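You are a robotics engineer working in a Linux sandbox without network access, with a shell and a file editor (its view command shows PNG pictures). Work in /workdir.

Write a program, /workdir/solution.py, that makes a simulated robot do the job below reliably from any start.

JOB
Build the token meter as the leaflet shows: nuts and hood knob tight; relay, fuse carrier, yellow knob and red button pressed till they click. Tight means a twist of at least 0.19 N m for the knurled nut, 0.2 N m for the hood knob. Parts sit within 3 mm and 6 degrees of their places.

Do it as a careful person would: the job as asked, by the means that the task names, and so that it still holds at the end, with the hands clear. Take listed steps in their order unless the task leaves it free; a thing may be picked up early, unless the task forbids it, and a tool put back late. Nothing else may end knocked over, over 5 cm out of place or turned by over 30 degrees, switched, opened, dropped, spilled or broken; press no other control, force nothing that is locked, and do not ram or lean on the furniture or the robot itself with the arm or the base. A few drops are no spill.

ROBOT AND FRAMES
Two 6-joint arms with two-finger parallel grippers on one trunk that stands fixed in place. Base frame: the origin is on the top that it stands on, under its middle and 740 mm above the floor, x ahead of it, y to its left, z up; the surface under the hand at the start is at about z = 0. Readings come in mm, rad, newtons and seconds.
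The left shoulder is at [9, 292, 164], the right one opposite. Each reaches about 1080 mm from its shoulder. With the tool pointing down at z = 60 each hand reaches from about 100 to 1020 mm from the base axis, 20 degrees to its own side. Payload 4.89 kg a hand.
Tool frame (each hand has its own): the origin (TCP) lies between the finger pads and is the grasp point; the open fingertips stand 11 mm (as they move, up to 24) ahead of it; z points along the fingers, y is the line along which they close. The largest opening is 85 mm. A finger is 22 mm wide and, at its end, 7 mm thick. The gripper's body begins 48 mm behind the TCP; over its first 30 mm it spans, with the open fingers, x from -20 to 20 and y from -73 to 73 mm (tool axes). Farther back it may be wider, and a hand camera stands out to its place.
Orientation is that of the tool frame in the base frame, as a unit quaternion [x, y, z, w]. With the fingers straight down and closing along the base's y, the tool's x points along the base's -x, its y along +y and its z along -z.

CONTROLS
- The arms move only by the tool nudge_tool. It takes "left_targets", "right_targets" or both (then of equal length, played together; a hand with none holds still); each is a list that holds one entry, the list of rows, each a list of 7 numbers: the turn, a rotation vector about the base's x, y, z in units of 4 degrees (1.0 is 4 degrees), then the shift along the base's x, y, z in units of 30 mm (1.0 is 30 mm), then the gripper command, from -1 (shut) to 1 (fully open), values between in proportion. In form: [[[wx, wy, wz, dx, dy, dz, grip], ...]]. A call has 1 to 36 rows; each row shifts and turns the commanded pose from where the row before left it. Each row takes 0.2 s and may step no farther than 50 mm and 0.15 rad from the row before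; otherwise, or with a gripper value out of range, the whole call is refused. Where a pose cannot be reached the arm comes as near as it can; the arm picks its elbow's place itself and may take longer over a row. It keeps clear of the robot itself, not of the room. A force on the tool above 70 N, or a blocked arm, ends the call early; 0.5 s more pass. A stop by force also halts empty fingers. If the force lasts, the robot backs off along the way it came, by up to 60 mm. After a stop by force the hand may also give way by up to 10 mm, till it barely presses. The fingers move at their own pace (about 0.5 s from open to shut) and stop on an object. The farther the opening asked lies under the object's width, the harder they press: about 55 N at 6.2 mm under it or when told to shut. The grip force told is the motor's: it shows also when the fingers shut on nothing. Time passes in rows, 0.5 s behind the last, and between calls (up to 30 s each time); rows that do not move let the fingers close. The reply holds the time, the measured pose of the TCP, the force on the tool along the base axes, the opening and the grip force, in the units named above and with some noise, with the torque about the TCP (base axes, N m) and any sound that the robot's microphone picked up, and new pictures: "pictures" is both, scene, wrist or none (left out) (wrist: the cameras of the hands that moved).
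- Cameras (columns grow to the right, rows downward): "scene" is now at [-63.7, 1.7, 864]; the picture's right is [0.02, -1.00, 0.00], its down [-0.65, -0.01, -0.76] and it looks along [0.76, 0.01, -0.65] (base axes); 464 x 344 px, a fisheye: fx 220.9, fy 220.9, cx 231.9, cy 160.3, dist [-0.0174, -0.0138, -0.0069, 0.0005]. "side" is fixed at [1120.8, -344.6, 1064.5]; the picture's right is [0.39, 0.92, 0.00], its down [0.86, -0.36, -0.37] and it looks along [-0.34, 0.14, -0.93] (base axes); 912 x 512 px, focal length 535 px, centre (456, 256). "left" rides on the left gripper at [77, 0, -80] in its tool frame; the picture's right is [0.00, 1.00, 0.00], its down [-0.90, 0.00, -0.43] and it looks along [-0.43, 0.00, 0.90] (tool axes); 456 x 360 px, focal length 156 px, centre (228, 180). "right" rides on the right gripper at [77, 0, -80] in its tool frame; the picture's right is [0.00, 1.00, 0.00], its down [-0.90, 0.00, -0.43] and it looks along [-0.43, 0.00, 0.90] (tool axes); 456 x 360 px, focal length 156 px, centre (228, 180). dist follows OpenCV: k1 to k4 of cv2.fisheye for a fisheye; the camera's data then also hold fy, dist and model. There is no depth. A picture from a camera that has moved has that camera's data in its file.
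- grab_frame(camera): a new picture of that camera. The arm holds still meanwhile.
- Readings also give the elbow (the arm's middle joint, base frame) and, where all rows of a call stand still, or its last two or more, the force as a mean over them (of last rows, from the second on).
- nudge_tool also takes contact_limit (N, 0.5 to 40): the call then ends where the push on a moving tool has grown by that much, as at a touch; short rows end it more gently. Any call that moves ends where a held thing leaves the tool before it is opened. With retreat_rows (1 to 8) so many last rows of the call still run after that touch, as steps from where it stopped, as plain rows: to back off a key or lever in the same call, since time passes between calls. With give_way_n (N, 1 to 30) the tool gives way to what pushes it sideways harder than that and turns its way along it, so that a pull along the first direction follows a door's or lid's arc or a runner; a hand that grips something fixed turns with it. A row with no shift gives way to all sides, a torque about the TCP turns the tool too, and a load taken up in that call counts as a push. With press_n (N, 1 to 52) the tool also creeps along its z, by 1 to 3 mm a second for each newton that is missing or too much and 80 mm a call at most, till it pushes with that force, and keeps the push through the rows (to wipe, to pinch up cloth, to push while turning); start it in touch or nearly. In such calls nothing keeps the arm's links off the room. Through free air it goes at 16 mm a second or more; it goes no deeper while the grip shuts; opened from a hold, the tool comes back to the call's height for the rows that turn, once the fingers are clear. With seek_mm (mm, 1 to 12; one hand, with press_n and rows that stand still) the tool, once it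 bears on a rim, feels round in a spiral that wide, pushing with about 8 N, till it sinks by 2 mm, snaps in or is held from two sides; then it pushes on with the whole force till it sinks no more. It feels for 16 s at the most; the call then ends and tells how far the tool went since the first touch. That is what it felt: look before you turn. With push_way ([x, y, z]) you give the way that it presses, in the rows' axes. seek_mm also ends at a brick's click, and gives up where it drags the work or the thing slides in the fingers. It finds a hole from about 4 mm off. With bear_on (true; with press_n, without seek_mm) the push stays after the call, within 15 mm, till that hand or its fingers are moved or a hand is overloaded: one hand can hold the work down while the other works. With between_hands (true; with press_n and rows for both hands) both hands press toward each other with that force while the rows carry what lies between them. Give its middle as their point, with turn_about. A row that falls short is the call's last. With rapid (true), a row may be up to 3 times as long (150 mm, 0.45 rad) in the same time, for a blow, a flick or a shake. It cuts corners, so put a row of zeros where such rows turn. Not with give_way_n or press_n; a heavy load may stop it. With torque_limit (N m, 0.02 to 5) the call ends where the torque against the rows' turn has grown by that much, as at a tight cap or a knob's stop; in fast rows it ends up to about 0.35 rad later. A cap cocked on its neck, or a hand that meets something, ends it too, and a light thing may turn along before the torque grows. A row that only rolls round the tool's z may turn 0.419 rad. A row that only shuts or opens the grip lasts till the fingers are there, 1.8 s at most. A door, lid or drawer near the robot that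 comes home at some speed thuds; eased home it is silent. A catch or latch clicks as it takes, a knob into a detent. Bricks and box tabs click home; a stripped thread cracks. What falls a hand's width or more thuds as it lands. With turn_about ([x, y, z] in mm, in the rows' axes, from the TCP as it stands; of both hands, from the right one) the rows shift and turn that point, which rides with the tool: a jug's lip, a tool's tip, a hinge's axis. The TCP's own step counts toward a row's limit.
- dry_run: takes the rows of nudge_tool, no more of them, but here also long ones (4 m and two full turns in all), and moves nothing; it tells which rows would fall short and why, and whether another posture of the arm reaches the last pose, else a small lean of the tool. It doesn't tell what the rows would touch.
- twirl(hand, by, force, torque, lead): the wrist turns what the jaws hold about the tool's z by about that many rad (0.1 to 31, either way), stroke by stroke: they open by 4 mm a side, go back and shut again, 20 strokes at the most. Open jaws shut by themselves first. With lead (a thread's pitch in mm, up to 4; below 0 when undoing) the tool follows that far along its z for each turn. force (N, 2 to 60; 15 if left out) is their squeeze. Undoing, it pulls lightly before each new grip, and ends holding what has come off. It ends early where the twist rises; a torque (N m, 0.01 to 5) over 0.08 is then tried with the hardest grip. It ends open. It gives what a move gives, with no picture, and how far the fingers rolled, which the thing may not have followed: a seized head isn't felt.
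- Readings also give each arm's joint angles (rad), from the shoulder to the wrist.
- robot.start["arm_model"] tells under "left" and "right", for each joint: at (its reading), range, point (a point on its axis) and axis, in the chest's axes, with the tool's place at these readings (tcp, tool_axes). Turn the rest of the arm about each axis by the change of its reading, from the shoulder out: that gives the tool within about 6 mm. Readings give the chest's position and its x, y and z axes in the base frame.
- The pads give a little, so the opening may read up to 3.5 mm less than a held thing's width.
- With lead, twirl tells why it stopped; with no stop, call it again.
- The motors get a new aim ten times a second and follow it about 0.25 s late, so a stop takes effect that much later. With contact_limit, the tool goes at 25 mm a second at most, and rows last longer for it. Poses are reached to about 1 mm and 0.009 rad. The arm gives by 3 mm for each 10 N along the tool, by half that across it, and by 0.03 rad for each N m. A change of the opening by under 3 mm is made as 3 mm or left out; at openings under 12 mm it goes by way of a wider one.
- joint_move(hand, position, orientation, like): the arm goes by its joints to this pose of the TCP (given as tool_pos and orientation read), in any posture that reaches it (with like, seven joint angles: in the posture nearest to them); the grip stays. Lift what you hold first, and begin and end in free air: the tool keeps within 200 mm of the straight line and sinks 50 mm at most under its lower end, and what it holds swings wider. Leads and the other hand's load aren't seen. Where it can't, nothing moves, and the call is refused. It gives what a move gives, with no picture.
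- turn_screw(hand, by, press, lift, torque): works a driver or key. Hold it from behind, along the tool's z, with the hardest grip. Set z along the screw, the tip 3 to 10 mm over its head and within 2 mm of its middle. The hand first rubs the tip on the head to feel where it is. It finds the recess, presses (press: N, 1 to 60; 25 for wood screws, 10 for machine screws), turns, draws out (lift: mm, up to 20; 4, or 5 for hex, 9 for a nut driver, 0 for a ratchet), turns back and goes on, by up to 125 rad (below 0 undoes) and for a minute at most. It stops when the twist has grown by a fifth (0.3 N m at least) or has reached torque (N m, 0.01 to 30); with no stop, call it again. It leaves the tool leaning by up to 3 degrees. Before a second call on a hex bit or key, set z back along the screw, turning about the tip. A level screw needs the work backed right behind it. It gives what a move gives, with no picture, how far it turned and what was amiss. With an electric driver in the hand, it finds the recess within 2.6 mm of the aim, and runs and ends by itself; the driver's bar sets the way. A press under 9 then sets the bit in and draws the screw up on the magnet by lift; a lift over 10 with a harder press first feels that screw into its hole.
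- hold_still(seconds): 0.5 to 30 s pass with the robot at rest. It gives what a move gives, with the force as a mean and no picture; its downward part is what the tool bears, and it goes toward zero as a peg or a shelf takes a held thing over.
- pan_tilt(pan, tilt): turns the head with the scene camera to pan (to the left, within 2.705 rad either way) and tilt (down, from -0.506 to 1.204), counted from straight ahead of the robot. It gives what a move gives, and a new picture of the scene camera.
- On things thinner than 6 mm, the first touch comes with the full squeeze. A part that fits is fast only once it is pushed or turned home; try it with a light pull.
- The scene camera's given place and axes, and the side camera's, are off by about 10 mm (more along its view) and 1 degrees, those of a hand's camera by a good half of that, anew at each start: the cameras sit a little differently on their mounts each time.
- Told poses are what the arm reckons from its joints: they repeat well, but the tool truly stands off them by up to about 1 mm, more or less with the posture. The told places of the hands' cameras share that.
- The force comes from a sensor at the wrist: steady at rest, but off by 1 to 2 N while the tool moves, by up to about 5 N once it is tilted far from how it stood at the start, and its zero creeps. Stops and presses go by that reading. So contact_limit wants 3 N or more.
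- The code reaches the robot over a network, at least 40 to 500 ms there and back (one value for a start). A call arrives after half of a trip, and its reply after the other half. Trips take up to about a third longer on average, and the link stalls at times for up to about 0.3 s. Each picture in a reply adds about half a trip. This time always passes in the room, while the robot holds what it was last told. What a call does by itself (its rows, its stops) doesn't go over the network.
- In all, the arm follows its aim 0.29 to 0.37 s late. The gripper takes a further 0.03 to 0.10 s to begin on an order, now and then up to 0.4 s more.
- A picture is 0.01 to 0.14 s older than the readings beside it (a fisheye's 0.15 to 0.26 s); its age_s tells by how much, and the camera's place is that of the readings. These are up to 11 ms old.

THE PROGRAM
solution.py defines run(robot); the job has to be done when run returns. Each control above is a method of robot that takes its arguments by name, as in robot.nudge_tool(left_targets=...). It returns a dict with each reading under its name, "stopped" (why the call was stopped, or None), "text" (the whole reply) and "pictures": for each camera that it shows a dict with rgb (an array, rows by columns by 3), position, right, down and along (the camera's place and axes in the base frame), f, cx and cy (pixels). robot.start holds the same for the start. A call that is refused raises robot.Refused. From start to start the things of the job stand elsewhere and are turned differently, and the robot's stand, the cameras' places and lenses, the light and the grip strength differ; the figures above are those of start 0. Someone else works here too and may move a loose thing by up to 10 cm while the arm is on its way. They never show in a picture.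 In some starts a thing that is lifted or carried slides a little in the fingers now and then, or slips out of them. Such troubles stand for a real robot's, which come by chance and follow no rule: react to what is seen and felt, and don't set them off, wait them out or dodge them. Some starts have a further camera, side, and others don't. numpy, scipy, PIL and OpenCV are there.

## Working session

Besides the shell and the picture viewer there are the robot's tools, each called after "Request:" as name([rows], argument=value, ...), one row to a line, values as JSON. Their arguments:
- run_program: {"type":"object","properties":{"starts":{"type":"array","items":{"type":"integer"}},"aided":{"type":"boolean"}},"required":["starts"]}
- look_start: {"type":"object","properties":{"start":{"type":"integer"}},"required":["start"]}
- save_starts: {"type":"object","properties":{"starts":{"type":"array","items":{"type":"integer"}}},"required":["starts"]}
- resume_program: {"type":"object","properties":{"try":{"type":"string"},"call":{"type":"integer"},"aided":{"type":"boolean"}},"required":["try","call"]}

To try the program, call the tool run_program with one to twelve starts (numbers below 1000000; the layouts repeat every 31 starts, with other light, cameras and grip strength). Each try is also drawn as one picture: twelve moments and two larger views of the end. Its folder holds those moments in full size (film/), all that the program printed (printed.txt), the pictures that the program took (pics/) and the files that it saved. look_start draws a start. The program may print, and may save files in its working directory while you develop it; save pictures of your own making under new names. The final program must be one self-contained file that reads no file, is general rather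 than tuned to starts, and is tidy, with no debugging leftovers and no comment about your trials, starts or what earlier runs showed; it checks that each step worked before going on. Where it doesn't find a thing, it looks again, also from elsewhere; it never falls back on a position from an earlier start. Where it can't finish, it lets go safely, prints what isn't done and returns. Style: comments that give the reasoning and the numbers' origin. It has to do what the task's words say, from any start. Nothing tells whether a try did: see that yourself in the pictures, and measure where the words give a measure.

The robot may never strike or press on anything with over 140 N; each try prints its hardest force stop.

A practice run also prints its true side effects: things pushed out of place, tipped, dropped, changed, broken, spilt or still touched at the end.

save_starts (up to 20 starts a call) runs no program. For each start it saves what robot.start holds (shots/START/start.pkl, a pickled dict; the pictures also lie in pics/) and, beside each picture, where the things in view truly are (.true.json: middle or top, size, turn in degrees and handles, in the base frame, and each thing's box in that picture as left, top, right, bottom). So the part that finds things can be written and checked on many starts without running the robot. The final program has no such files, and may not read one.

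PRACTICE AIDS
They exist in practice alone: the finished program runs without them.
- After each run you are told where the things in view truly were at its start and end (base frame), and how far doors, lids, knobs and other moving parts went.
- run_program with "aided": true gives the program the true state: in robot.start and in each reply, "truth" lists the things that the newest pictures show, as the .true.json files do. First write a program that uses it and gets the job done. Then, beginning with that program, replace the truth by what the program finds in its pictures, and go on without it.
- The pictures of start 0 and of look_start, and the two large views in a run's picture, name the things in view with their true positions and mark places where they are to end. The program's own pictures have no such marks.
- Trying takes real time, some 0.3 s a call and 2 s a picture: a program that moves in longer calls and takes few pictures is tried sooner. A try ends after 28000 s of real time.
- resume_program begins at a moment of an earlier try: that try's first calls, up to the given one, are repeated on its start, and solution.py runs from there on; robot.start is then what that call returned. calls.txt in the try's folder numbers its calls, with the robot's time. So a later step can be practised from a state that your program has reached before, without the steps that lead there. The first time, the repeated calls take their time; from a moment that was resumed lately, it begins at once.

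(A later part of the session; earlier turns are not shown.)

```bash
cd /workdir && cat src/m3_edges.py src/m4_planning.py
```

```text
# ---------------------------------------------------------------- fitting edges in pictures

def sample(image, pixels):
    """The colours at any array of picture positions, interpolated."""
    count = pixels.size // 2
    grid = np.resize((pixels - 0.5).astype(np.float32), (count // 1024 + 1, 1024, 2))
    found = cv2.remap(image, grid, None, cv2.INTER_LINEAR, borderMode=cv2.BORDER_REPLICATE)
    return found.reshape(-1, 3)[:count].reshape(*pixels.shape[:-1], 3)


def trust_in(slopes):
    """From 0 to 1, how surely these are edges. The grain gives about 5 grey levels a pixel."""
    return np.clip((slopes - 5) / 20, 0, 1)


def edge_offsets(image, pixels, normals, reach):
    """How far along each normal the best edge lies, and how much it is to be trusted."""
    steps = np.arange(-reach - 1.0, reach + 1.01, 0.5)
    line = pixels[:, None] + steps[:, None] * normals[:, None]
    along = (normals[:, ::-1] * (1, -1))[:, None]
    profile = sum(sample(image, line + k * along) for k in (-1, 0, 1)) / 3
    slope = np.linalg.norm(profile[:, 2:] - profile[:, :-2], axis=-1)
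    low, middle, high = slope[:, :-2], slope[:, 1:-1], slope[:, 2:]
    at = steps[2:-2]
    peaks = np.where((middle >= low) & (middle > high), middle, 0)
    best = np.arange(len(pixels)), (peaks * np.exp(-(at / reach) ** 2)).argmax(1)
    low, middle, high = low[best], middle[best], high[best]
    vertex = np.clip(0.25 * (high - low) / np.maximum(2 * middle - low - high, 1e-3), -0.5, 0.5)
    return at[best[1]] + vertex, trust_in(peaks[best])


def hand_shape(gap):
    """The fingers, their slanting links and the palm, as they stand in the camera's way."""
    g, t = gap / 2, fingertip(gap)
    links = [box(0, s * y, 39, 17, z - 8, z + 8)
             for s in (-1, 1) for y, z in np.linspace((13, -78), (g + 8, t - 45), 5)]
    outer = [box(0, s * (g + 36), 27, 44, -100, t - 52) for s in (-1, 1)]
    return Shape(fill=finger_boxes(gap) + links + outer + [box(0, 0, 60, 76, -90, -66)])


def pad_edges(gap):
    """The sharp edges of the two pads that face the camera."""
    g, t = gap / 2 + 0.13, fingertip(gap) + 0.65
    return Shape(lines=[line for s in (-1, 1) for a, b in [(s * g, s * (g + 6.7))] for line in (
        ((11, a, t - 37.5), (11, a, t - 3)), ((11, b, t - 37.5), (11, b, t - 3)),
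        ((11, a, t - 37.5), (11, b, t - 37.5)), ((11, a, t - 3), (11, b, t - 3)),
        ((-11, a, t - 37.5), (-11, a, t - 3)), ((-8, a, t), (8, a, t)))])


class View:
    """The newest picture of a hand's camera."""

    def __init__(self, hand):
        picture = hand.reply['pictures'][hand.side]
        self.rgb = picture['rgb'].astype(np.float32)
        self.focal, self.centre = picture['f'], np.array([picture['cx'], picture['cy']])
        axes = np.array([picture[name] for name in ('right', 'down', 'along')]).T
        self.told = pose(picture['position'], Rotation.from_matrix(axes).as_matrix())
        self.hand, self.tool, self.gap = hand, hand.tool, hand.gap
        self.fingers = hand_shape(self.gap)

    def colours(self):
        return Colours(self.rgb, silhouette(self, self.tool, self.fingers.boxes))

    def sharpness(self):
        slopes = np.dstack([cv2.Sobel(self.rgb, -1, *way) / 8 for way in ((1, 0), (0, 1))])
        return trust_in(np.linalg.norm(slopes, axis=-1))

    @property
    def camera(self):
        return self.told @ self.hand.mount

    def project(self, points):
        camera = self.camera
        local = (points - camera[:3, 3]) @ camera[:3, :3]
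        return self.focal * local[..., :2] / np.maximum(local[..., 2:], 1) + self.centre

    def shows(self, points, screens):
        """Whether each point lies in the picture and behind none of the (pose, shape) screens."""
        shown = (np.abs(self.project(points) - self.centre) < self.centre - 4).all(-1)
        for T, shape in screens:
            back = inv(T)
            shown[shown] = ~shape.hides(apply(back, self.camera[:3, 3]),
                                        apply(back, points[shown]), 0.8)
        return shown

    def edge_points(self, shape, T, screens):
        """The visible edge points of a shape in the pose T, their pixels and their normals."""
        eye = apply(inv(T), self.camera[:3, 3])
        points, tangents = shape.edges(eye, 2 * np.linalg.norm(eye) / self.focal)
        shown = ~shape.hides(eye, points) & self.shows(apply(T, points), screens)
        points, tangents = points[shown], tangents[shown]
        pixels = self.project(apply(T, points))
        along = unit(self.project(apply(T, points + 0.1 * tangents)) - pixels)
        return points, pixels, along[:, ::-1] * (1, -1)

    def stray_edges(self, shape, T, screens):
        """The length of the edges that cross the shape's plain faces, and that of its own."""
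        own = self.edge_points(shape, T, ())[1].astype(int)
        if len(own) < 3:
            return np.zeros(2)
        plain = np.ones(self.rgb.shape[:2], np.uint8)
        plain[own[:, 1], own[:, 0]] = 0
        plain = (cv2.distanceTransform(plain, cv2.DIST_L2, 3) > 2.5) & covered(own, plain.shape)
        pixels, camera = np.argwhere(plain)[:, ::-1] + 0.5, inv(T) @ self.camera
        rays = np.c_[(pixels - self.centre) / self.focal, np.ones(len(pixels))] @ camera[:3, :3].T
        depths = shape.depths(camera[:3, 3], rays).min(1, keepdims=True)
        hit = np.isfinite(depths[:, 0])
        shown = self.shows(apply(T, camera[:3, 3] + rays[hit] * depths[hit]), screens)
        # An edge is some 3 pixels wide, and the shape's own points lie 2 pixels apart.
        return np.array([self.sharpness[plain][hit][shown].sum() / 3, 2 * len(own)])


def align(sights, spread, reaches):
    """Finds the numbers with which the edges of shapes fall on the edges in pictures.

    sights(numbers) lists (view, shape, pose, screens). The numbers start at 0 and are expected
    within spread. Each round looks for edges within its reach, in pixels. Returns the numbers
    and the share of the visible edges that was found.
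    """
    numbers, prior = np.zeros(len(spread)), 0.25 / np.square(spread)
    for reach in reaches:
        varied = [sights(numbers + step) for step in 0.01 * np.eye(len(numbers))]
        slopes, found = [], []
        for k, (view, shape, T, screens) in enumerate(sights(numbers)):
            points, pixels, normals = view.edge_points(shape, T, screens)
            if len(points):
                moved = np.array([view.project(apply(other[k][2], points)) for other in varied])
                slopes.append(((moved - pixels) * normals).sum(-1).T / 0.01)
                found.append(edge_offsets(view.rgb, pixels, normals, reach))
        if not slopes:
            return numbers, 0.0
        slopes, (offsets, trust), step = np.vstack(slopes), np.hstack(found), 0 * numbers
        for _ in range(6):
            weights = trust / (1 + ((offsets - slopes @ step) / (0.25 * reach)) ** 2)
            step = np.linalg.solve(slopes.T @ (slopes * weights[:, None]) + np.diag(prior),
                                   slopes.T @ (weights * offsets) - prior * numbers)
        numbers = numbers + step
    # A handful of points proves little, so ten are counted as missed.
    return numbers, np.sum(trust * (np.abs(offsets - slopes @ step) < 0.7)) / (len(trust) + 10)


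def has_slid(before, after, shape, held):
    """Whether a part has moved in the fingers between two pictures of that hand's camera.

    The pads let it move only in their own plane, which shifts it up or down the picture.
    """
    fingers = [(before.tool, before.fingers)]
    _, pixels, normals = before.edge_points(shape, before.tool @ held, fingers)
    if not len(pixels):
        return False
    offsets, trust = edge_offsets(before.rgb, pixels, normals, 3)
    pixels, weights = pixels + offsets[:, None] * normals, trust * normals[:, 1] ** 2
    shifts, matches = np.arange(-12, 13), []
    for rows in shifts:
        offsets, trust = edge_offsets(after.rgb, pixels + (0, rows), normals, 1.5)
        matches.append(np.sum(weights * trust * (np.abs(offsets) < 0.7)))
    still = np.abs(shifts) < 2
    note('slide', weights.sum(), np.array(matches).round().astype(int))  #D
    # Other light and another background alone leave half of the edges or more where they were.
    stayed = np.array(matches)[still].max()
    return stayed < 0.4 * weights.sum() or max(matches) > 1.3 * stayed + 2


# ---------------------------------------------------------------- reach and clearance

DOWN = turn('y', 180)   # fingers straight down, camera on the robot's side
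CLEAR = 3.0             # least room between the hand and a thing that it is not to touch


def fingertip(gap):
    """How far the tips stand ahead of the TCP: they swing on links, 11 mm open, 24 mm shut."""
    return math.sqrt(57.5 ** 2 - (gap / 2 - 5.5) ** 2) - 33


def finger_boxes(gap):
    """The pad with its narrower end, its backing and the link behind it, in the tool frame."""
    g, t = gap / 2, fingertip(gap)
    return [b for s in (-1, 1) for b in (box(0, s * (g + 3.5), 22, 7, t - 38, t - 3),
                                         box(0, s * (g + 3.5), 16, 7, t - 3, t),
                                         box(0, s * (g + 10.5), 16, 7, t - 38, t - 7),
                                         box(0, s * (g + 16), 27, 32, t - 58, t - 38))]


# The gripper's body, its neck and the camera, each with some 3 mm to spare.
HAND_BOXES = [box(0, 0, 44, 150, -100, -47), box(0, 0, 120, 90, -160, -77),
              box(70, 0, 66, 48, -121, -79)]


def arm_posture(side, tools):
    """Solves the arm for a stack of tool poses.

    Returns its links as (start, end, radius), the wrist's roll and the slack to its nearest limit.
    The lengths and side offsets are those of robot.start['arm_model'].
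    """
    inward = 1.0 if side == 'right' else -1.0
    base = np.array([60.0, -420.0 * inward, 164.0])
    x, z, tcp = tools[:, :3, 0], tools[:, :3, 2], tools[:, :3, 3]
    wrist = tcp - 242 * z
    d = wrist - base
    radius = np.hypot(d[:, 0], d[:, 1])
    swing = np.arctan2(d[:, 1], d[:, 0]) - inward * np.arcsin(134 / np.maximum(radius, 134))
    ahead = np.c_[np.cos(swing), np.sin(swing), 0 * swing]
    across = np.c_[-np.sin(swing), np.cos(swing), 0 * swing]
    axis = unit(np.cross(z, across))
    knuckle = wrist - 100 * axis
    out, up = ((knuckle - base) * ahead).sum(1), knuckle[:, 2] - base[2]
    span = np.hypot(out, up)
    bend = np.arccos(np.clip((span ** 2 + 425 ** 2 - 392 ** 2) / (2 * 425 * span), -1, 1))
    rise = (np.arctan2(up, out) + bend)[:, None]
    elbow = base + 425 * (np.cos(rise) * ahead + np.sin(rise) * (0, 0, 1))
    roll = np.degrees(np.arctan2(-(x * np.cross(z, axis)).sum(1), -(x * axis).sum(1)))
    # Near full stretch (817) the elbow drops fast, and the wrist rolls 175 degrees at most.
    slack = np.minimum(np.minimum(span - 250, 812 - span), 2 * (172 - np.abs(roll)))
    n = inward * across
    links = [(base + 138 * n, elbow + 138 * n, 56), (elbow + 10 * n, elbow + 150 * n, 76),
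             (0.25 * base + 0.75 * elbow + 138 * n, elbow + 138 * n, 78),
             (elbow + 7 * n, knuckle - 127 * n, 44), (knuckle - 135 * n, knuckle, 50),
             (knuckle - 15 * axis, wrist, 50), (wrist - 15 * z, tcp - 140 * z, 48)]
    return links, roll, slack


class Solids:
    """Boxes in any pose, gathered from (pose, boxes) pairs."""

    def __init__(self, groups):
        boxes = [(T, np.array(b, float)) for T, group in groups for b in group]
        self.centres = np.array([apply(T, (b[:3] + b[3:]) / 2) for T, b in boxes])
        self.axes = np.array([T[:3, :3] for T, _ in boxes])
        self.halves = np.array([(b[3:] - b[:3]) / 2 for _, b in boxes])

    def lowest(self, frames):
        """The lowest height of these boxes as they ride on each of the frames."""
        up = frames[:, 2, :3]
        hang = (np.abs(up @ self.axes) * self.halves[:, None]).sum(-1)
        return (self.centres @ up.T - hang).min(0) + frames[:, 2, 3]

    def distance_to_points(self, points):
        least = np.full(points.size // 3, np.inf)
        for part in np.array_split(np.arange(len(least)), len(least) // 5000 + 1):
            local = (points.reshape(-1, 3)[part] - self.centres[:, None]) @ self.axes
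            least[part] = (np.maximum(np.abs(local) - self.halves[:, None], 0) ** 2).sum(-1).min(0)
        return np.sqrt(least).reshape(points.shape[:-1])

    def distance_to_solids(self, others, frames):
        """A lower bound on the distance to the others, as they ride on each of the frames."""
        least = np.full(len(frames), np.inf)
        for centre, axes, half in zip(others.centres, others.axes, others.halves):
            at, axes = frames[:, :3, :3] @ centre + frames[:, :3, 3], frames[:, :3, :3] @ axes
            d = self.centres - at[:, None]
            mixed = np.abs(axes.transpose(0, 2, 1)[:, None] @ self.axes)
            there = np.abs(d @ axes) - half - np.einsum('nbij,bj->nbi', mixed, self.halves)
            here = np.abs(np.einsum('nbi,bij->nbj', d, self.axes)) - self.halves - half @ mixed
            gaps = [(np.maximum(side, 0) ** 2).sum(-1) for side in (there, here)]
            least = np.minimum(least, np.sqrt(np.maximum(*gaps).min(1)))
        return least


def clearance(side, tools, gap, room, load=(), grasping=False):
    """Room left round the arm, the hand and its load at each tool pose; below 0 out of reach.

    Only for grasping may the fingertips come down to the mat or have something between them.
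    """
    tools = np.reshape(tools, (-1, 4, 4))
    links, _, least = arm_posture(side, tools)
    reaches = least > 0
    if reaches.any():
        between = [] if grasping else [box(0, 0, 16, gap, -47, fingertip(gap) - 3)]
        hand = Solids([(np.eye(4), finger_boxes(gap) + between + HAND_BOXES), *load])
        free = np.minimum(room.distance_to_solids(hand, tools[reaches]),
                          hand.lowest(tools[reaches]) + 20 * grasping)
        for start, end, radius in links:
            count = 16 if np.linalg.norm(end[0] - start[0]) > 200 else 4
            points = np.linspace(start[reaches], end[reaches], count)
            distance = np.minimum(room.distance_to_points(points), points[..., 2] + 20)
            free = np.minimum(free, distance.min(0) - radius)
        least[reaches] = np.minimum(least[reaches], free)
    return least


def to_chart(side, tool):
    """A tool pose as position, lean and yaw, with the yaw counted on through the wrist's range.

    A straight line in these six numbers never winds the wrist past its stop.
    """
    z = tool[:3, 2]
    lean = unit(np.array([z[1], -z[0], 0.0])) * math.acos(np.clip(-z[2], -1, 1))
    yaw = yaw_of(pose(axes=Rotation.from_rotvec(-lean).as_matrix()) @ tool @ DOWN)
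    rough = -arm_posture(side, tool[None])[1][0]
    return np.r_[tool[:3, 3], np.degrees(lean[:2]), rough + (yaw - rough + 180) % 360 - 180]


def from_chart(points):
    lean = Rotation.from_rotvec(np.radians(np.c_[points[:, 3:5], np.zeros(len(points))]))
    tools = np.tile(np.eye(4), (len(points), 1, 1))
    tools[:, :3, :3] = (lean * Rotation.from_euler('z', points[:, 5:], degrees=True)).as_matrix()
    tools[:, :3, 3] = points[:, :3]
    return tools @ DOWN


def steps_between(a, b, stride, twist):
    """Even steps from a to b on the chart, without a itself."""
    count = max(np.linalg.norm((b - a)[:3]) / stride, np.linalg.norm((b - a)[3:]) / twist, 1)
    return np.linspace(a, b, math.ceil(count) + 1)[1:]


def route(side, start, goal, gap, room, load=()):
    """Corners on the chart of a free way from start to goal, or None.

    The wanted room grows with the distance from either end, so the hand leaves and arrives
    closely but travels well above everything.
    """
    a, b = to_chart(side, start), to_chart(side, goal)
    at_ends = np.minimum(clearance(side, [start, goal], gap, room, load) - 1, CLEAR)
    # How far the fingers or their load hang below the TCP.
    ends = np.array([start, goal])
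    hang = max(ends[:, 2, 3] - Solids([(np.eye(4), finger_boxes(gap)), *load]).lowest(ends))

    def is_free(corners, wanted):
        for p, q in zip(corners, corners[1:]):
            points = steps_between(p, q, 12, 4)
            way = [np.linalg.norm(points - end, axis=1) for end in (a, b)]
            need = np.minimum(np.minimum(*(c + 0.12 * w for c, w in zip(at_ends, way))), wanted)
            if (clearance(side, from_chart(points), gap, room, load) < need).any():
                return False
        return True

    def raised(p, z):
        return np.r_[p[:2], max(p[2], z), p[3:]]

    def drawn_in(p, z):
        return raised(p, z) - (0.4 * max(z - p[2], 0), 0, 0, 0, 0, 0)

    def candidates():
        if np.linalg.norm((a - b)[:2]) < 60 or min(a[2], b[2]) > hang + 110:
            yield [a, b]
        # A load is carried as low as the things allow, so that it cannot fall far.
        for z in hang + np.array((50, 80, 110, 150, 200, 270) if load else (110, 150, 200, 270)):
            yield [a, raised(a, z), raised(b, z), b]
            yield [a, drawn_in(a, z), drawn_in(b, z), b]
        random = np.random.default_rng(0)
        for _ in range(150):
            p, q = (end + random.normal((0, 0, 50, 0, 0, 0), (25, 25, 30, 6, 6, 10))
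                    for end in (a, b))
            middle = random.normal(raised((a + b) / 2, 220), (60, 60, 50, 10, 10, 25))
            yield [a, p, middle, q, b]

    for wanted in (20, 2 * CLEAR, 0.2):
        for corners in candidates():
            if is_free(corners, wanted):
                return corners
    return None
```

```bash
cd /workdir && cat src/m5_grasps.py src/m6_hand.py
```

```text
# ---------------------------------------------------------------- choosing grasps

SIDES = ('right', 'left')
LEANS = sorted(range(-55, 56, 5), key=abs)
ASIDES = sorted(np.linspace(-0.4, 0.4, 9), key=abs)   # off the middle, as shares of the length


@dataclasses.dataclass(eq=False)
class Grasp:
    """A hand's tool pose in the frame of the part that it holds."""
    side: str
    tool: np.ndarray
    width: float
    play: float = 10.0   # how much wider the fingers open to pass the part
    slack: float = 1.5   # how much higher they may stop and still hold it

    @property
    def gap(self):
        return min(self.width + self.play, 85.0)


def tool_for(grip, yaw, lean):
    """The tool pose for a grip, leaning about the closing line so that the pads stay flat."""
    a = math.radians(abs(lean))
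    # The pad's end has cut corners; this is how far they hang below a point 8 mm up the pad.
    hang = max(8 * math.cos(a) + 8 * math.sin(a), 5 * math.cos(a) + 11 * math.sin(a))
    return (flat(grip.x, grip.y, yaw + (90 if grip.axis == 'x' else 0), grip.tips + hang)
            @ turn('y', lean) @ DOWN @ shift(z=8 - fingertip(grip.width)))


def upright(T):
    return T[2, 2] > 0.7


def extent(kind, T):
    """The lowest and highest corner of the box round a part in the pose T."""
    x, y, z = kind.size
    corners = apply(T, list(itertools.product((-x / 2, x / 2), (-y / 2, y / 2), (0, z))))
    return corners.min(0), corners.max(0)


def resting(kind, T):
    """The part turned as in T, with its middle over the origin and its underside at z = 0."""
    low, high = extent(kind, T)
    return shift(*(-(low + high)[:2] / 2), -low[2]) @ T


def rests(kind):
    """The ways in which a part can rest: upright, upside down, or with its top toward x."""
    lying = [turn('y', 90) @ turn('z', spin) for spin in (0, 90, 180, 270)]
    return [resting(kind, T.round()) for T in (np.eye(4), turn('x', 180), *lying)]


def stance(kind, T):
    """Splits a pose into the rest that is nearest to it and the frame in which it rests so."""
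    rest = max(rests(kind), key=lambda rest: rest[2, :3] @ T[2, :3])
    return T @ inv(rest), rest


def lies_flat(kind, T):
    """Whether a part in that pose rests on the mat, as nearly as pictures can tell."""
    frame = stance(kind, T)[0]
    return abs(frame[2, 3]) < 2.5 and frame[2, 2] > math.cos(math.radians(7))


def unrolled(kind, T):
    """Any roll about its axis will do for a round part. With this one, its y axis lies level."""
    if kind.turns != ROUND or abs(T[2, 2]) > 0.99:
        return T
    return T @ turn('z', math.degrees(math.atan2(-T[2, 1], -T[2, 0])))


def turned_over(kind, T):
    return T @ shift(z=kind.size[2]) @ turn('x', 180)


def grasps_on(kind, rest, leans, sides=SIDES, grips=None):
    """Grasps from above on a part that rests so, the most upright first."""
    yaws = (0, 180)
    if upright(rest):
        grips = grips or kind.grips
    else:
        x, y, z = 2 * extent(kind, rest)[1] * (1, 1, 0.5)
        grips = grips or [Grip(axis, width, max(2, z - 16)) for axis, width in (('y', y), ('x', x))]
    if kind.turns == ROUND and abs(rest[2, 2]) > 0.7:
        yaws = ROUND
    return [Grasp(side, inv(rest) @ tool_for(grip, yaw, lean), grip.width)
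            for lean in leans for side in sides for grip in grips for yaw in yaws
            if grip.width < 81]


def tight_grasps(kind, T, depth, play):
    """Every grasp of that depth on a part that may be slanted or hemmed in, the steepest first."""
    grasps, is_round = [], kind.turns == ROUND
    leans = [lean for lean in LEANS if lean % 15 == 0]
    for rest, solid in itertools.product(rests(kind), kind.bulk[:1] if is_round else kind.bulk):
        low, high = np.sort(apply(rest, np.reshape(solid, (2, 3))), axis=0)
        middle, size = (low + high) / 2, high - low
        if rest[2, :3] @ T[2, :3] > 0.5 and np.median(size) > 11.5:
            # A round part on its side has to be held below its axis.
            top = middle[2] + 2 if is_round and not rest[2, 2] else high[2]
            tips = max(top - depth, 2)
            grips = [Grip('xy'[k], size[k], tips, *(middle + aside * size * (k, 1 - k, 0))[:2])
                     for aside in ASIDES[:1 if is_round else None] for k in (0, 1)]
            grasps += [dataclasses.replace(grasp, play=play, slack=max(top - tips - 4, 1))
                       for grasp in grasps_on(kind, rest, leans, grips=grips)]
    downward = {grasp: np.abs(T[2, :3] @ grasp.tool[:3, :3]) for grasp in grasps}
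    return sorted((grasp for grasp, (_, y, z) in downward.items() if y < 0.6 < z),
                  key=lambda grasp: -downward[grasp][2].round(2))


def landings(kind, grasp):
    """The rests in which a grasp can set the part down: pads upright, and 55 degrees of lean."""
    return [rest for rest in rests(kind) for _, y, z in [rest[2, :3] @ grasp.tool[:3, :3]]
            if abs(y) < 0.01 and z < -0.57]


def way_up(tools):
    """The direction that leads most steeply up along the faces of the pads."""
    across = tools[..., :3, 1]
    return unit((0, 0, 1) - across[..., 2:] * across)


def grasp_clearance(kind, grasp, poses, room):
    """For each pose of the part, the least room while the hand comes down to it and closes."""
    hand = Solids([(np.eye(4), finger_boxes(grasp.gap) + HAND_BOXES)])
    passes = (kind.turns == ROUND or
              Solids([(np.eye(4), kind.bulk)]).distance_to_solids(hand, grasp.tool[None])[0] > 0.5)
    tools = np.reshape(poses, (-1, 4, 4)) @ grasp.tool
    least = np.where(passes & (hand.lowest(tools) > 1), np.inf, -1)
    for height, gap in ((0, grasp.gap), (20, grasp.gap), (40, grasp.gap), (0, grasp.width)):
        left = least > 0
        if left.any():
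            there = tools[left]
            there[:, :3, 3] += height * way_up(there)
            least[left] = np.minimum(least[left], clearance(grasp.side, there, gap, room, (), True))
    return least


def workable(kind, grasp, poses, room, need=CLEAR):
    return grasp_clearance(kind, grasp, poses, room) > need


def fitting_choices(kind, place, room):
    """Grasps that can put a part in its place, each with the pose in which the part then ends."""
    # Only the hood has play enough to go on from a leaning hand, or from the far arm.
    grasps = (grasps_on(kind, np.eye(4), (0, -10, 10, -20, 20, -30, 30)) if kind is HOOD
              else grasps_on(kind, np.eye(4), (0,), ['right'], kind.grips[:1]))
    for grasp in grasps:
        if kind.turns == ROUND:
            ends = [place @ tool_for(kind.grips[0], 0, 0) @ inv(grasp.tool)]
        else:
            ends = [place @ turn('z', yaw) for yaw in kind.turns]
        for end in ends:
            tools = [shift(z=z) @ end @ grasp.tool for z in (0, 90)]
            if (clearance(grasp.side, tools, grasp.width, room) > 2 * CLEAR).all():
                yield grasp, end
                break


def righting_choices(kind, rest, sides):
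    """Grasps that lean by about 45 degrees, each with the rest a quarter turn nearer upright."""
    for yaw in (0,) if rest[0, 2] > 0.7 else (0, 90, 180, 270):
        before = turn('z', yaw) @ rest
        x, y, z = 2 * extent(kind, before)[1] * (1, 1, 0.5)
        after = stance(kind, turn('y', -90) @ before)[1]
        # Toward the end that comes up, since the leaning pads hang 11.3 mm below where they hold.
        grip = Grip('y', y, max(1.7, z / 2 - 10), max(x / 8, 13 - x / 2))
        for lean, side, sign in itertools.product((45, 52, 38), sides, (1, -1)):
            if y < 81:
                tool = tool_for(grip, 90 - 90 * sign, sign * lean)
                yield Grasp(side, inv(before) @ tool, y), after


def free_spots(kind, rest, room, near):
    """Poses in which the part would rest on open mat, the nearest first."""
    places = sorted(itertools.product(range(580, 960, 30), range(-640, 260, 30)),
                    key=lambda at: math.dist(at, near))
    spots = np.array([flat(x, y, yaw) for x, y in places for yaw in range(0, 360, 30)]) @ rest
    return spots[room.distance_to_solids(Solids([(np.eye(4), kind.bulk)]), spots) > 22]


class Transfers:
    """Plans how a part gets to its place.

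    A part that lies on its side, or where no fitting grasp reaches it, is first set down on a
    spot from which the rest can be done. The tool poses to avoid are those of failed grasps.
    """

    def __init__(self, thing, fits, room, avoid=()):
        self.kind, self.start, self.fits, self.room = thing.kind, thing.pose, fits, room
        self.avoid = avoid
        self.near = (thing.pose[:2, 3] + 2 * fits[0][1][:2, 3]) / 3
        self.spots, self.destinations = {}, {}

    def moves(self, rest, leans, sides):
        """Grasps on the part as it rests, each with the rest in which it can set the part down."""
        plain = [(grasp, rest) for grasp in grasps_on(self.kind, rest, leans, sides)]
        return plain if upright(rest) else [*righting_choices(self.kind, rest, sides), *plain]

    def onward(self, rest, stops):
        """Grasps from which the part reaches its place with that many more stops on the mat."""
        if stops:
            return (grasp for grasp, after in self.moves(rest, (0, -20, 20), ['right'])
                    if self.destination(grasp, after, stops - 1) is not None)
        return (grasp for grasp, _ in self.fits if upright(rest))

    def destination(self, grasp, rest, stops):
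        """The nearest spot that this grasp can serve and an onward grasp can take from."""
        key = (grasp.side, grasp.tool.tobytes(), rest.tobytes(), stops)
        if key not in self.destinations:
            self.destinations[key] = next(self.handovers(grasp, rest, stops), None)
        return self.destinations[key]

    def handovers(self, grasp, rest, stops):
        if next(self.onward(rest, stops), None) is None:
            return
        if rest.tobytes() not in self.spots:
            self.spots[rest.tobytes()] = free_spots(self.kind, rest, self.room, self.near)
        spots = self.spots[rest.tobytes()]
        for chunk in np.array_split(spots, len(spots) // 200 + 1):
            # With room to spare, since the part will not end exactly on the spot.
            chunk = chunk[workable(self.kind, grasp, chunk, self.room, 2 * CLEAR)]
            for second in self.onward(rest, stops) if len(chunk) else ():
                yield from chunk[workable(self.kind, second, chunk, self.room, 3 * CLEAR)]

    def room_for(self, grasp):
        """The room for a grasp on the part as it lies; none if much the same has failed."""
        tool = self.start @ grasp.tool
        if any(apart(tool, other)[0] < 5 and np.abs(np.diag(inv(tool) @ other)).min() > 0.93
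               for other in self.avoid):
            return -1
        return grasp_clearance(self.kind, grasp, self.start, self.room)[0]

    def first_stops(self, moves, *needs):
        """The moves that have the needed room, each with its spot; those with few stops first."""
        room_for = functools.cache(self.room_for)
        for stops, need, (grasp, after) in itertools.product(range(3), needs, moves):
            if (stops or upright(after)) and room_for(grasp) > need:
                spot = self.destination(grasp, after, stops)
                if spot is not None:
                    yield grasp, spot, False

    def options(self):
        """Next transfers, the best first: a grasp, where it leads, and if that is the place."""
        kind, rest = self.kind, stance(self.kind, self.start)[1]
        if lies_flat(kind, self.start):
            for grasp, end in self.fits if upright(rest) else ():
                if self.room_for(grasp) > CLEAR:
                    yield grasp, end, True
            yield from self.first_stops(self.moves(rest, LEANS, SIDES), 3 * CLEAR, CLEAR)
            yield from self.first_stops(self.moves(rest, LEANS, SIDES), 0.5)
        # The less room there is, the less the fingers open and the shallower they hold.
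        for depth, play, need in ((16, 10, 2), (16, 6, 1), (12, 6, 1), (9, 6, 1),
                                  (12, 5, 0.2), (9, 5, 0.2), (6, 5, 0.2), (4, 5, 0.1)):
            moves = [(grasp, after) for grasp in tight_grasps(kind, self.start, depth, play)
                     for after in landings(kind, grasp)]
            yield from self.first_stops(moves, need)


# ---------------------------------------------------------------- one hand

class Hand:
    """Moves one arm and keeps its last readings."""

    def __init__(self, robot, side):
        self.robot, self.side = robot, side
        self.opening = 85.0
        self.mount = np.eye(4)   # how the camera truly sits, seen from where it is told to be
        self.load = []           # the pose in the tool frame and the boxes of what it holds
        self.clicked = False
        self.read(robot.start)
        self.aim = self.tool

    def read(self, reply):
        self.reply = reply
        axes = Rotation.from_quat(reply[f'{self.side}_orientation']).as_matrix()
        self.tool = pose(reply[f'{self.side}_tool_pos'], axes)
        self.gap = reply[f'{self.side}_finger_gap']
        self.force = np.array(reply[f'{self.side}_ft_force'])
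        self.twist = reply[f'{self.side}_moment'][2]
        # A push fit snaps as it goes home and pops as it comes out again.
        for sound in re.findall(r'\b(snap|pop)\b', reply['text']):
            self.clicked = sound == 'snap'

    def row(self, a, b):
        spin = Rotation.from_matrix(b[:3, :3] @ a[:3, :3].T).as_rotvec(degrees=True)
        return [*(spin / 4).tolist(), *((b - a)[:3, 3] / 30).tolist(), self.opening / 42.5 - 1]

    def send(self, tools, pictures=None, **limit):
        """Runs through the poses, one row each. Returns whether the limit ended it early."""
        for first in range(0, len(tools), 36):
            batch = tools[first:first + 36]
            options = {f'{self.side}_targets': [list(map(self.row, [self.aim, *batch], batch))]}
            if pictures and first + 36 >= len(tools):
                options['pictures'] = pictures
            self.read(self.robot.nudge_tool(**options, **limit))
            stopped = self.reply['stopped'] or ''
            self.follow(batch[-1], stopped)
            if 'asked' in stopped:
                return True
            if 'left the tool' in stopped:
                raise Slipped(f'the part slipped out of the {self.side} hand')
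            if stopped:
                raise Trouble(stopped)
        return False

    def follow(self, goal, stopped):
        """Keeps track of the pose that the motors aim at, since rows count from there."""
        if "row's line" in stopped:
            a, b, at = (to_chart(self.side, T) for T in (self.aim, goal, self.tool))
            self.aim = from_chart(np.array([a + unit(b - a) * (unit(b - a) @ (at - a))]))[0]
        elif stopped or np.linalg.norm(self.force) < 3 and apart(goal, self.tool)[0] > 8:
            note('resync', apart(goal, self.tool))  #D
            self.aim = self.tool
        else:
            self.aim = goal

    def move(self, goal, stride=20, **options):
        a, b = to_chart(self.side, self.aim), to_chart(self.side, goal)
        return self.send(from_chart(steps_between(a, b, stride, 6)), **options)

    def rise(self, height, stride=10, **options):
        return self.move(shift(z=height) @ self.aim, stride, **options)

    def lower(self, height, limit=5, way=np.array((0, 0, 1))):
        """Goes down along the way till the TCP is at that height. Returns whether it touched."""
        step = way * (height - self.tool[2, 3]) / way[2]
        return self.move(shift(*step) @ self.aim, 2, contact_limit=limit)

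    def swing(self, goal, opening, stride, **limit):
        """Sets the fingers, then rolls the wrist to the goal by so many degrees a row."""
        angle, self.opening = change(self.aim, goal)[5], opening
        angles = np.linspace(-angle, 0, math.ceil(abs(angle) / stride) + 1)
        return self.send([self.aim, *(goal @ turn('z', a) for a in angles)], **limit)

    def grip(self, opening, **options):
        self.opening = min(max(opening, 0.0), 85.0)
        self.send([self.aim] * 2, **options)

    def settle(self, goal, stride=8):
        """Goes to the goal and makes up for the miss. The joints step by about 1 mm at the tool."""
        self.move(goal, stride)
        for _ in range(3):
            if np.hypot(*(goal - self.tool)[:2, 3]) < 0.55 and apart(self.tool, goal)[1] < 0.6:
                break
            self.move(nudged(self.aim, 0.8 * change(self.tool, goal)))

    def press(self, most, deepest):
        """Pushes down till a click, that force or that height of the TCP.

        The arm gives about 1 mm for each 2 N, so a stroke of 3 mm adds 6 N at most. Returns the
        greatest force that was borne before the last stroke.
        """
        borne = 0.0
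        for _ in range(20):
            if self.clicked or self.force[2] > most or self.tool[2, 3] < deepest:
                break
            borne = max(borne, self.force[2])
            self.rise(-3, 1)
        return borne

    def ease_off(self):
        for _ in range(4):
            if self.force[2] > 4:
                self.rise(self.force[2] / 2 - 1, 3)

    def way_to(self, goal, room):
        return route(self.side, self.aim, goal, max(self.gap, self.opening), room, self.load)

    def travel(self, goal, room, **options):
        """Goes to the goal by a way that is clear of the room."""
        corners = self.way_to(goal, room)
        if corners is None:
            raise Trouble(f'the {self.side} hand has no free way to {goal[:3, 3].round()}')
        tools = []
        for a, b in zip(corners, corners[1:]):
            # The arm follows 0.3 s late and would cut a corner at which the rows do not wait.
            leg = list(from_chart(steps_between(a, b, 25 if self.load else 35, 6)))
            tools += leg + leg[-1:]
        self.send(tools + tools[-1:], **options)

    def look(self, tools, room):
        """Takes a picture from the first of these poses that it can get to."""
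        for tool in tools:
            if (clearance(self.side, tool, self.opening, room, self.load)[0] > 2 * CLEAR
                    and self.way_to(tool, room)):
                self.travel(tool, room, pictures='wrist')
                return View(self)
        raise Trouble(f'the {self.side} hand has no room for a look')
```

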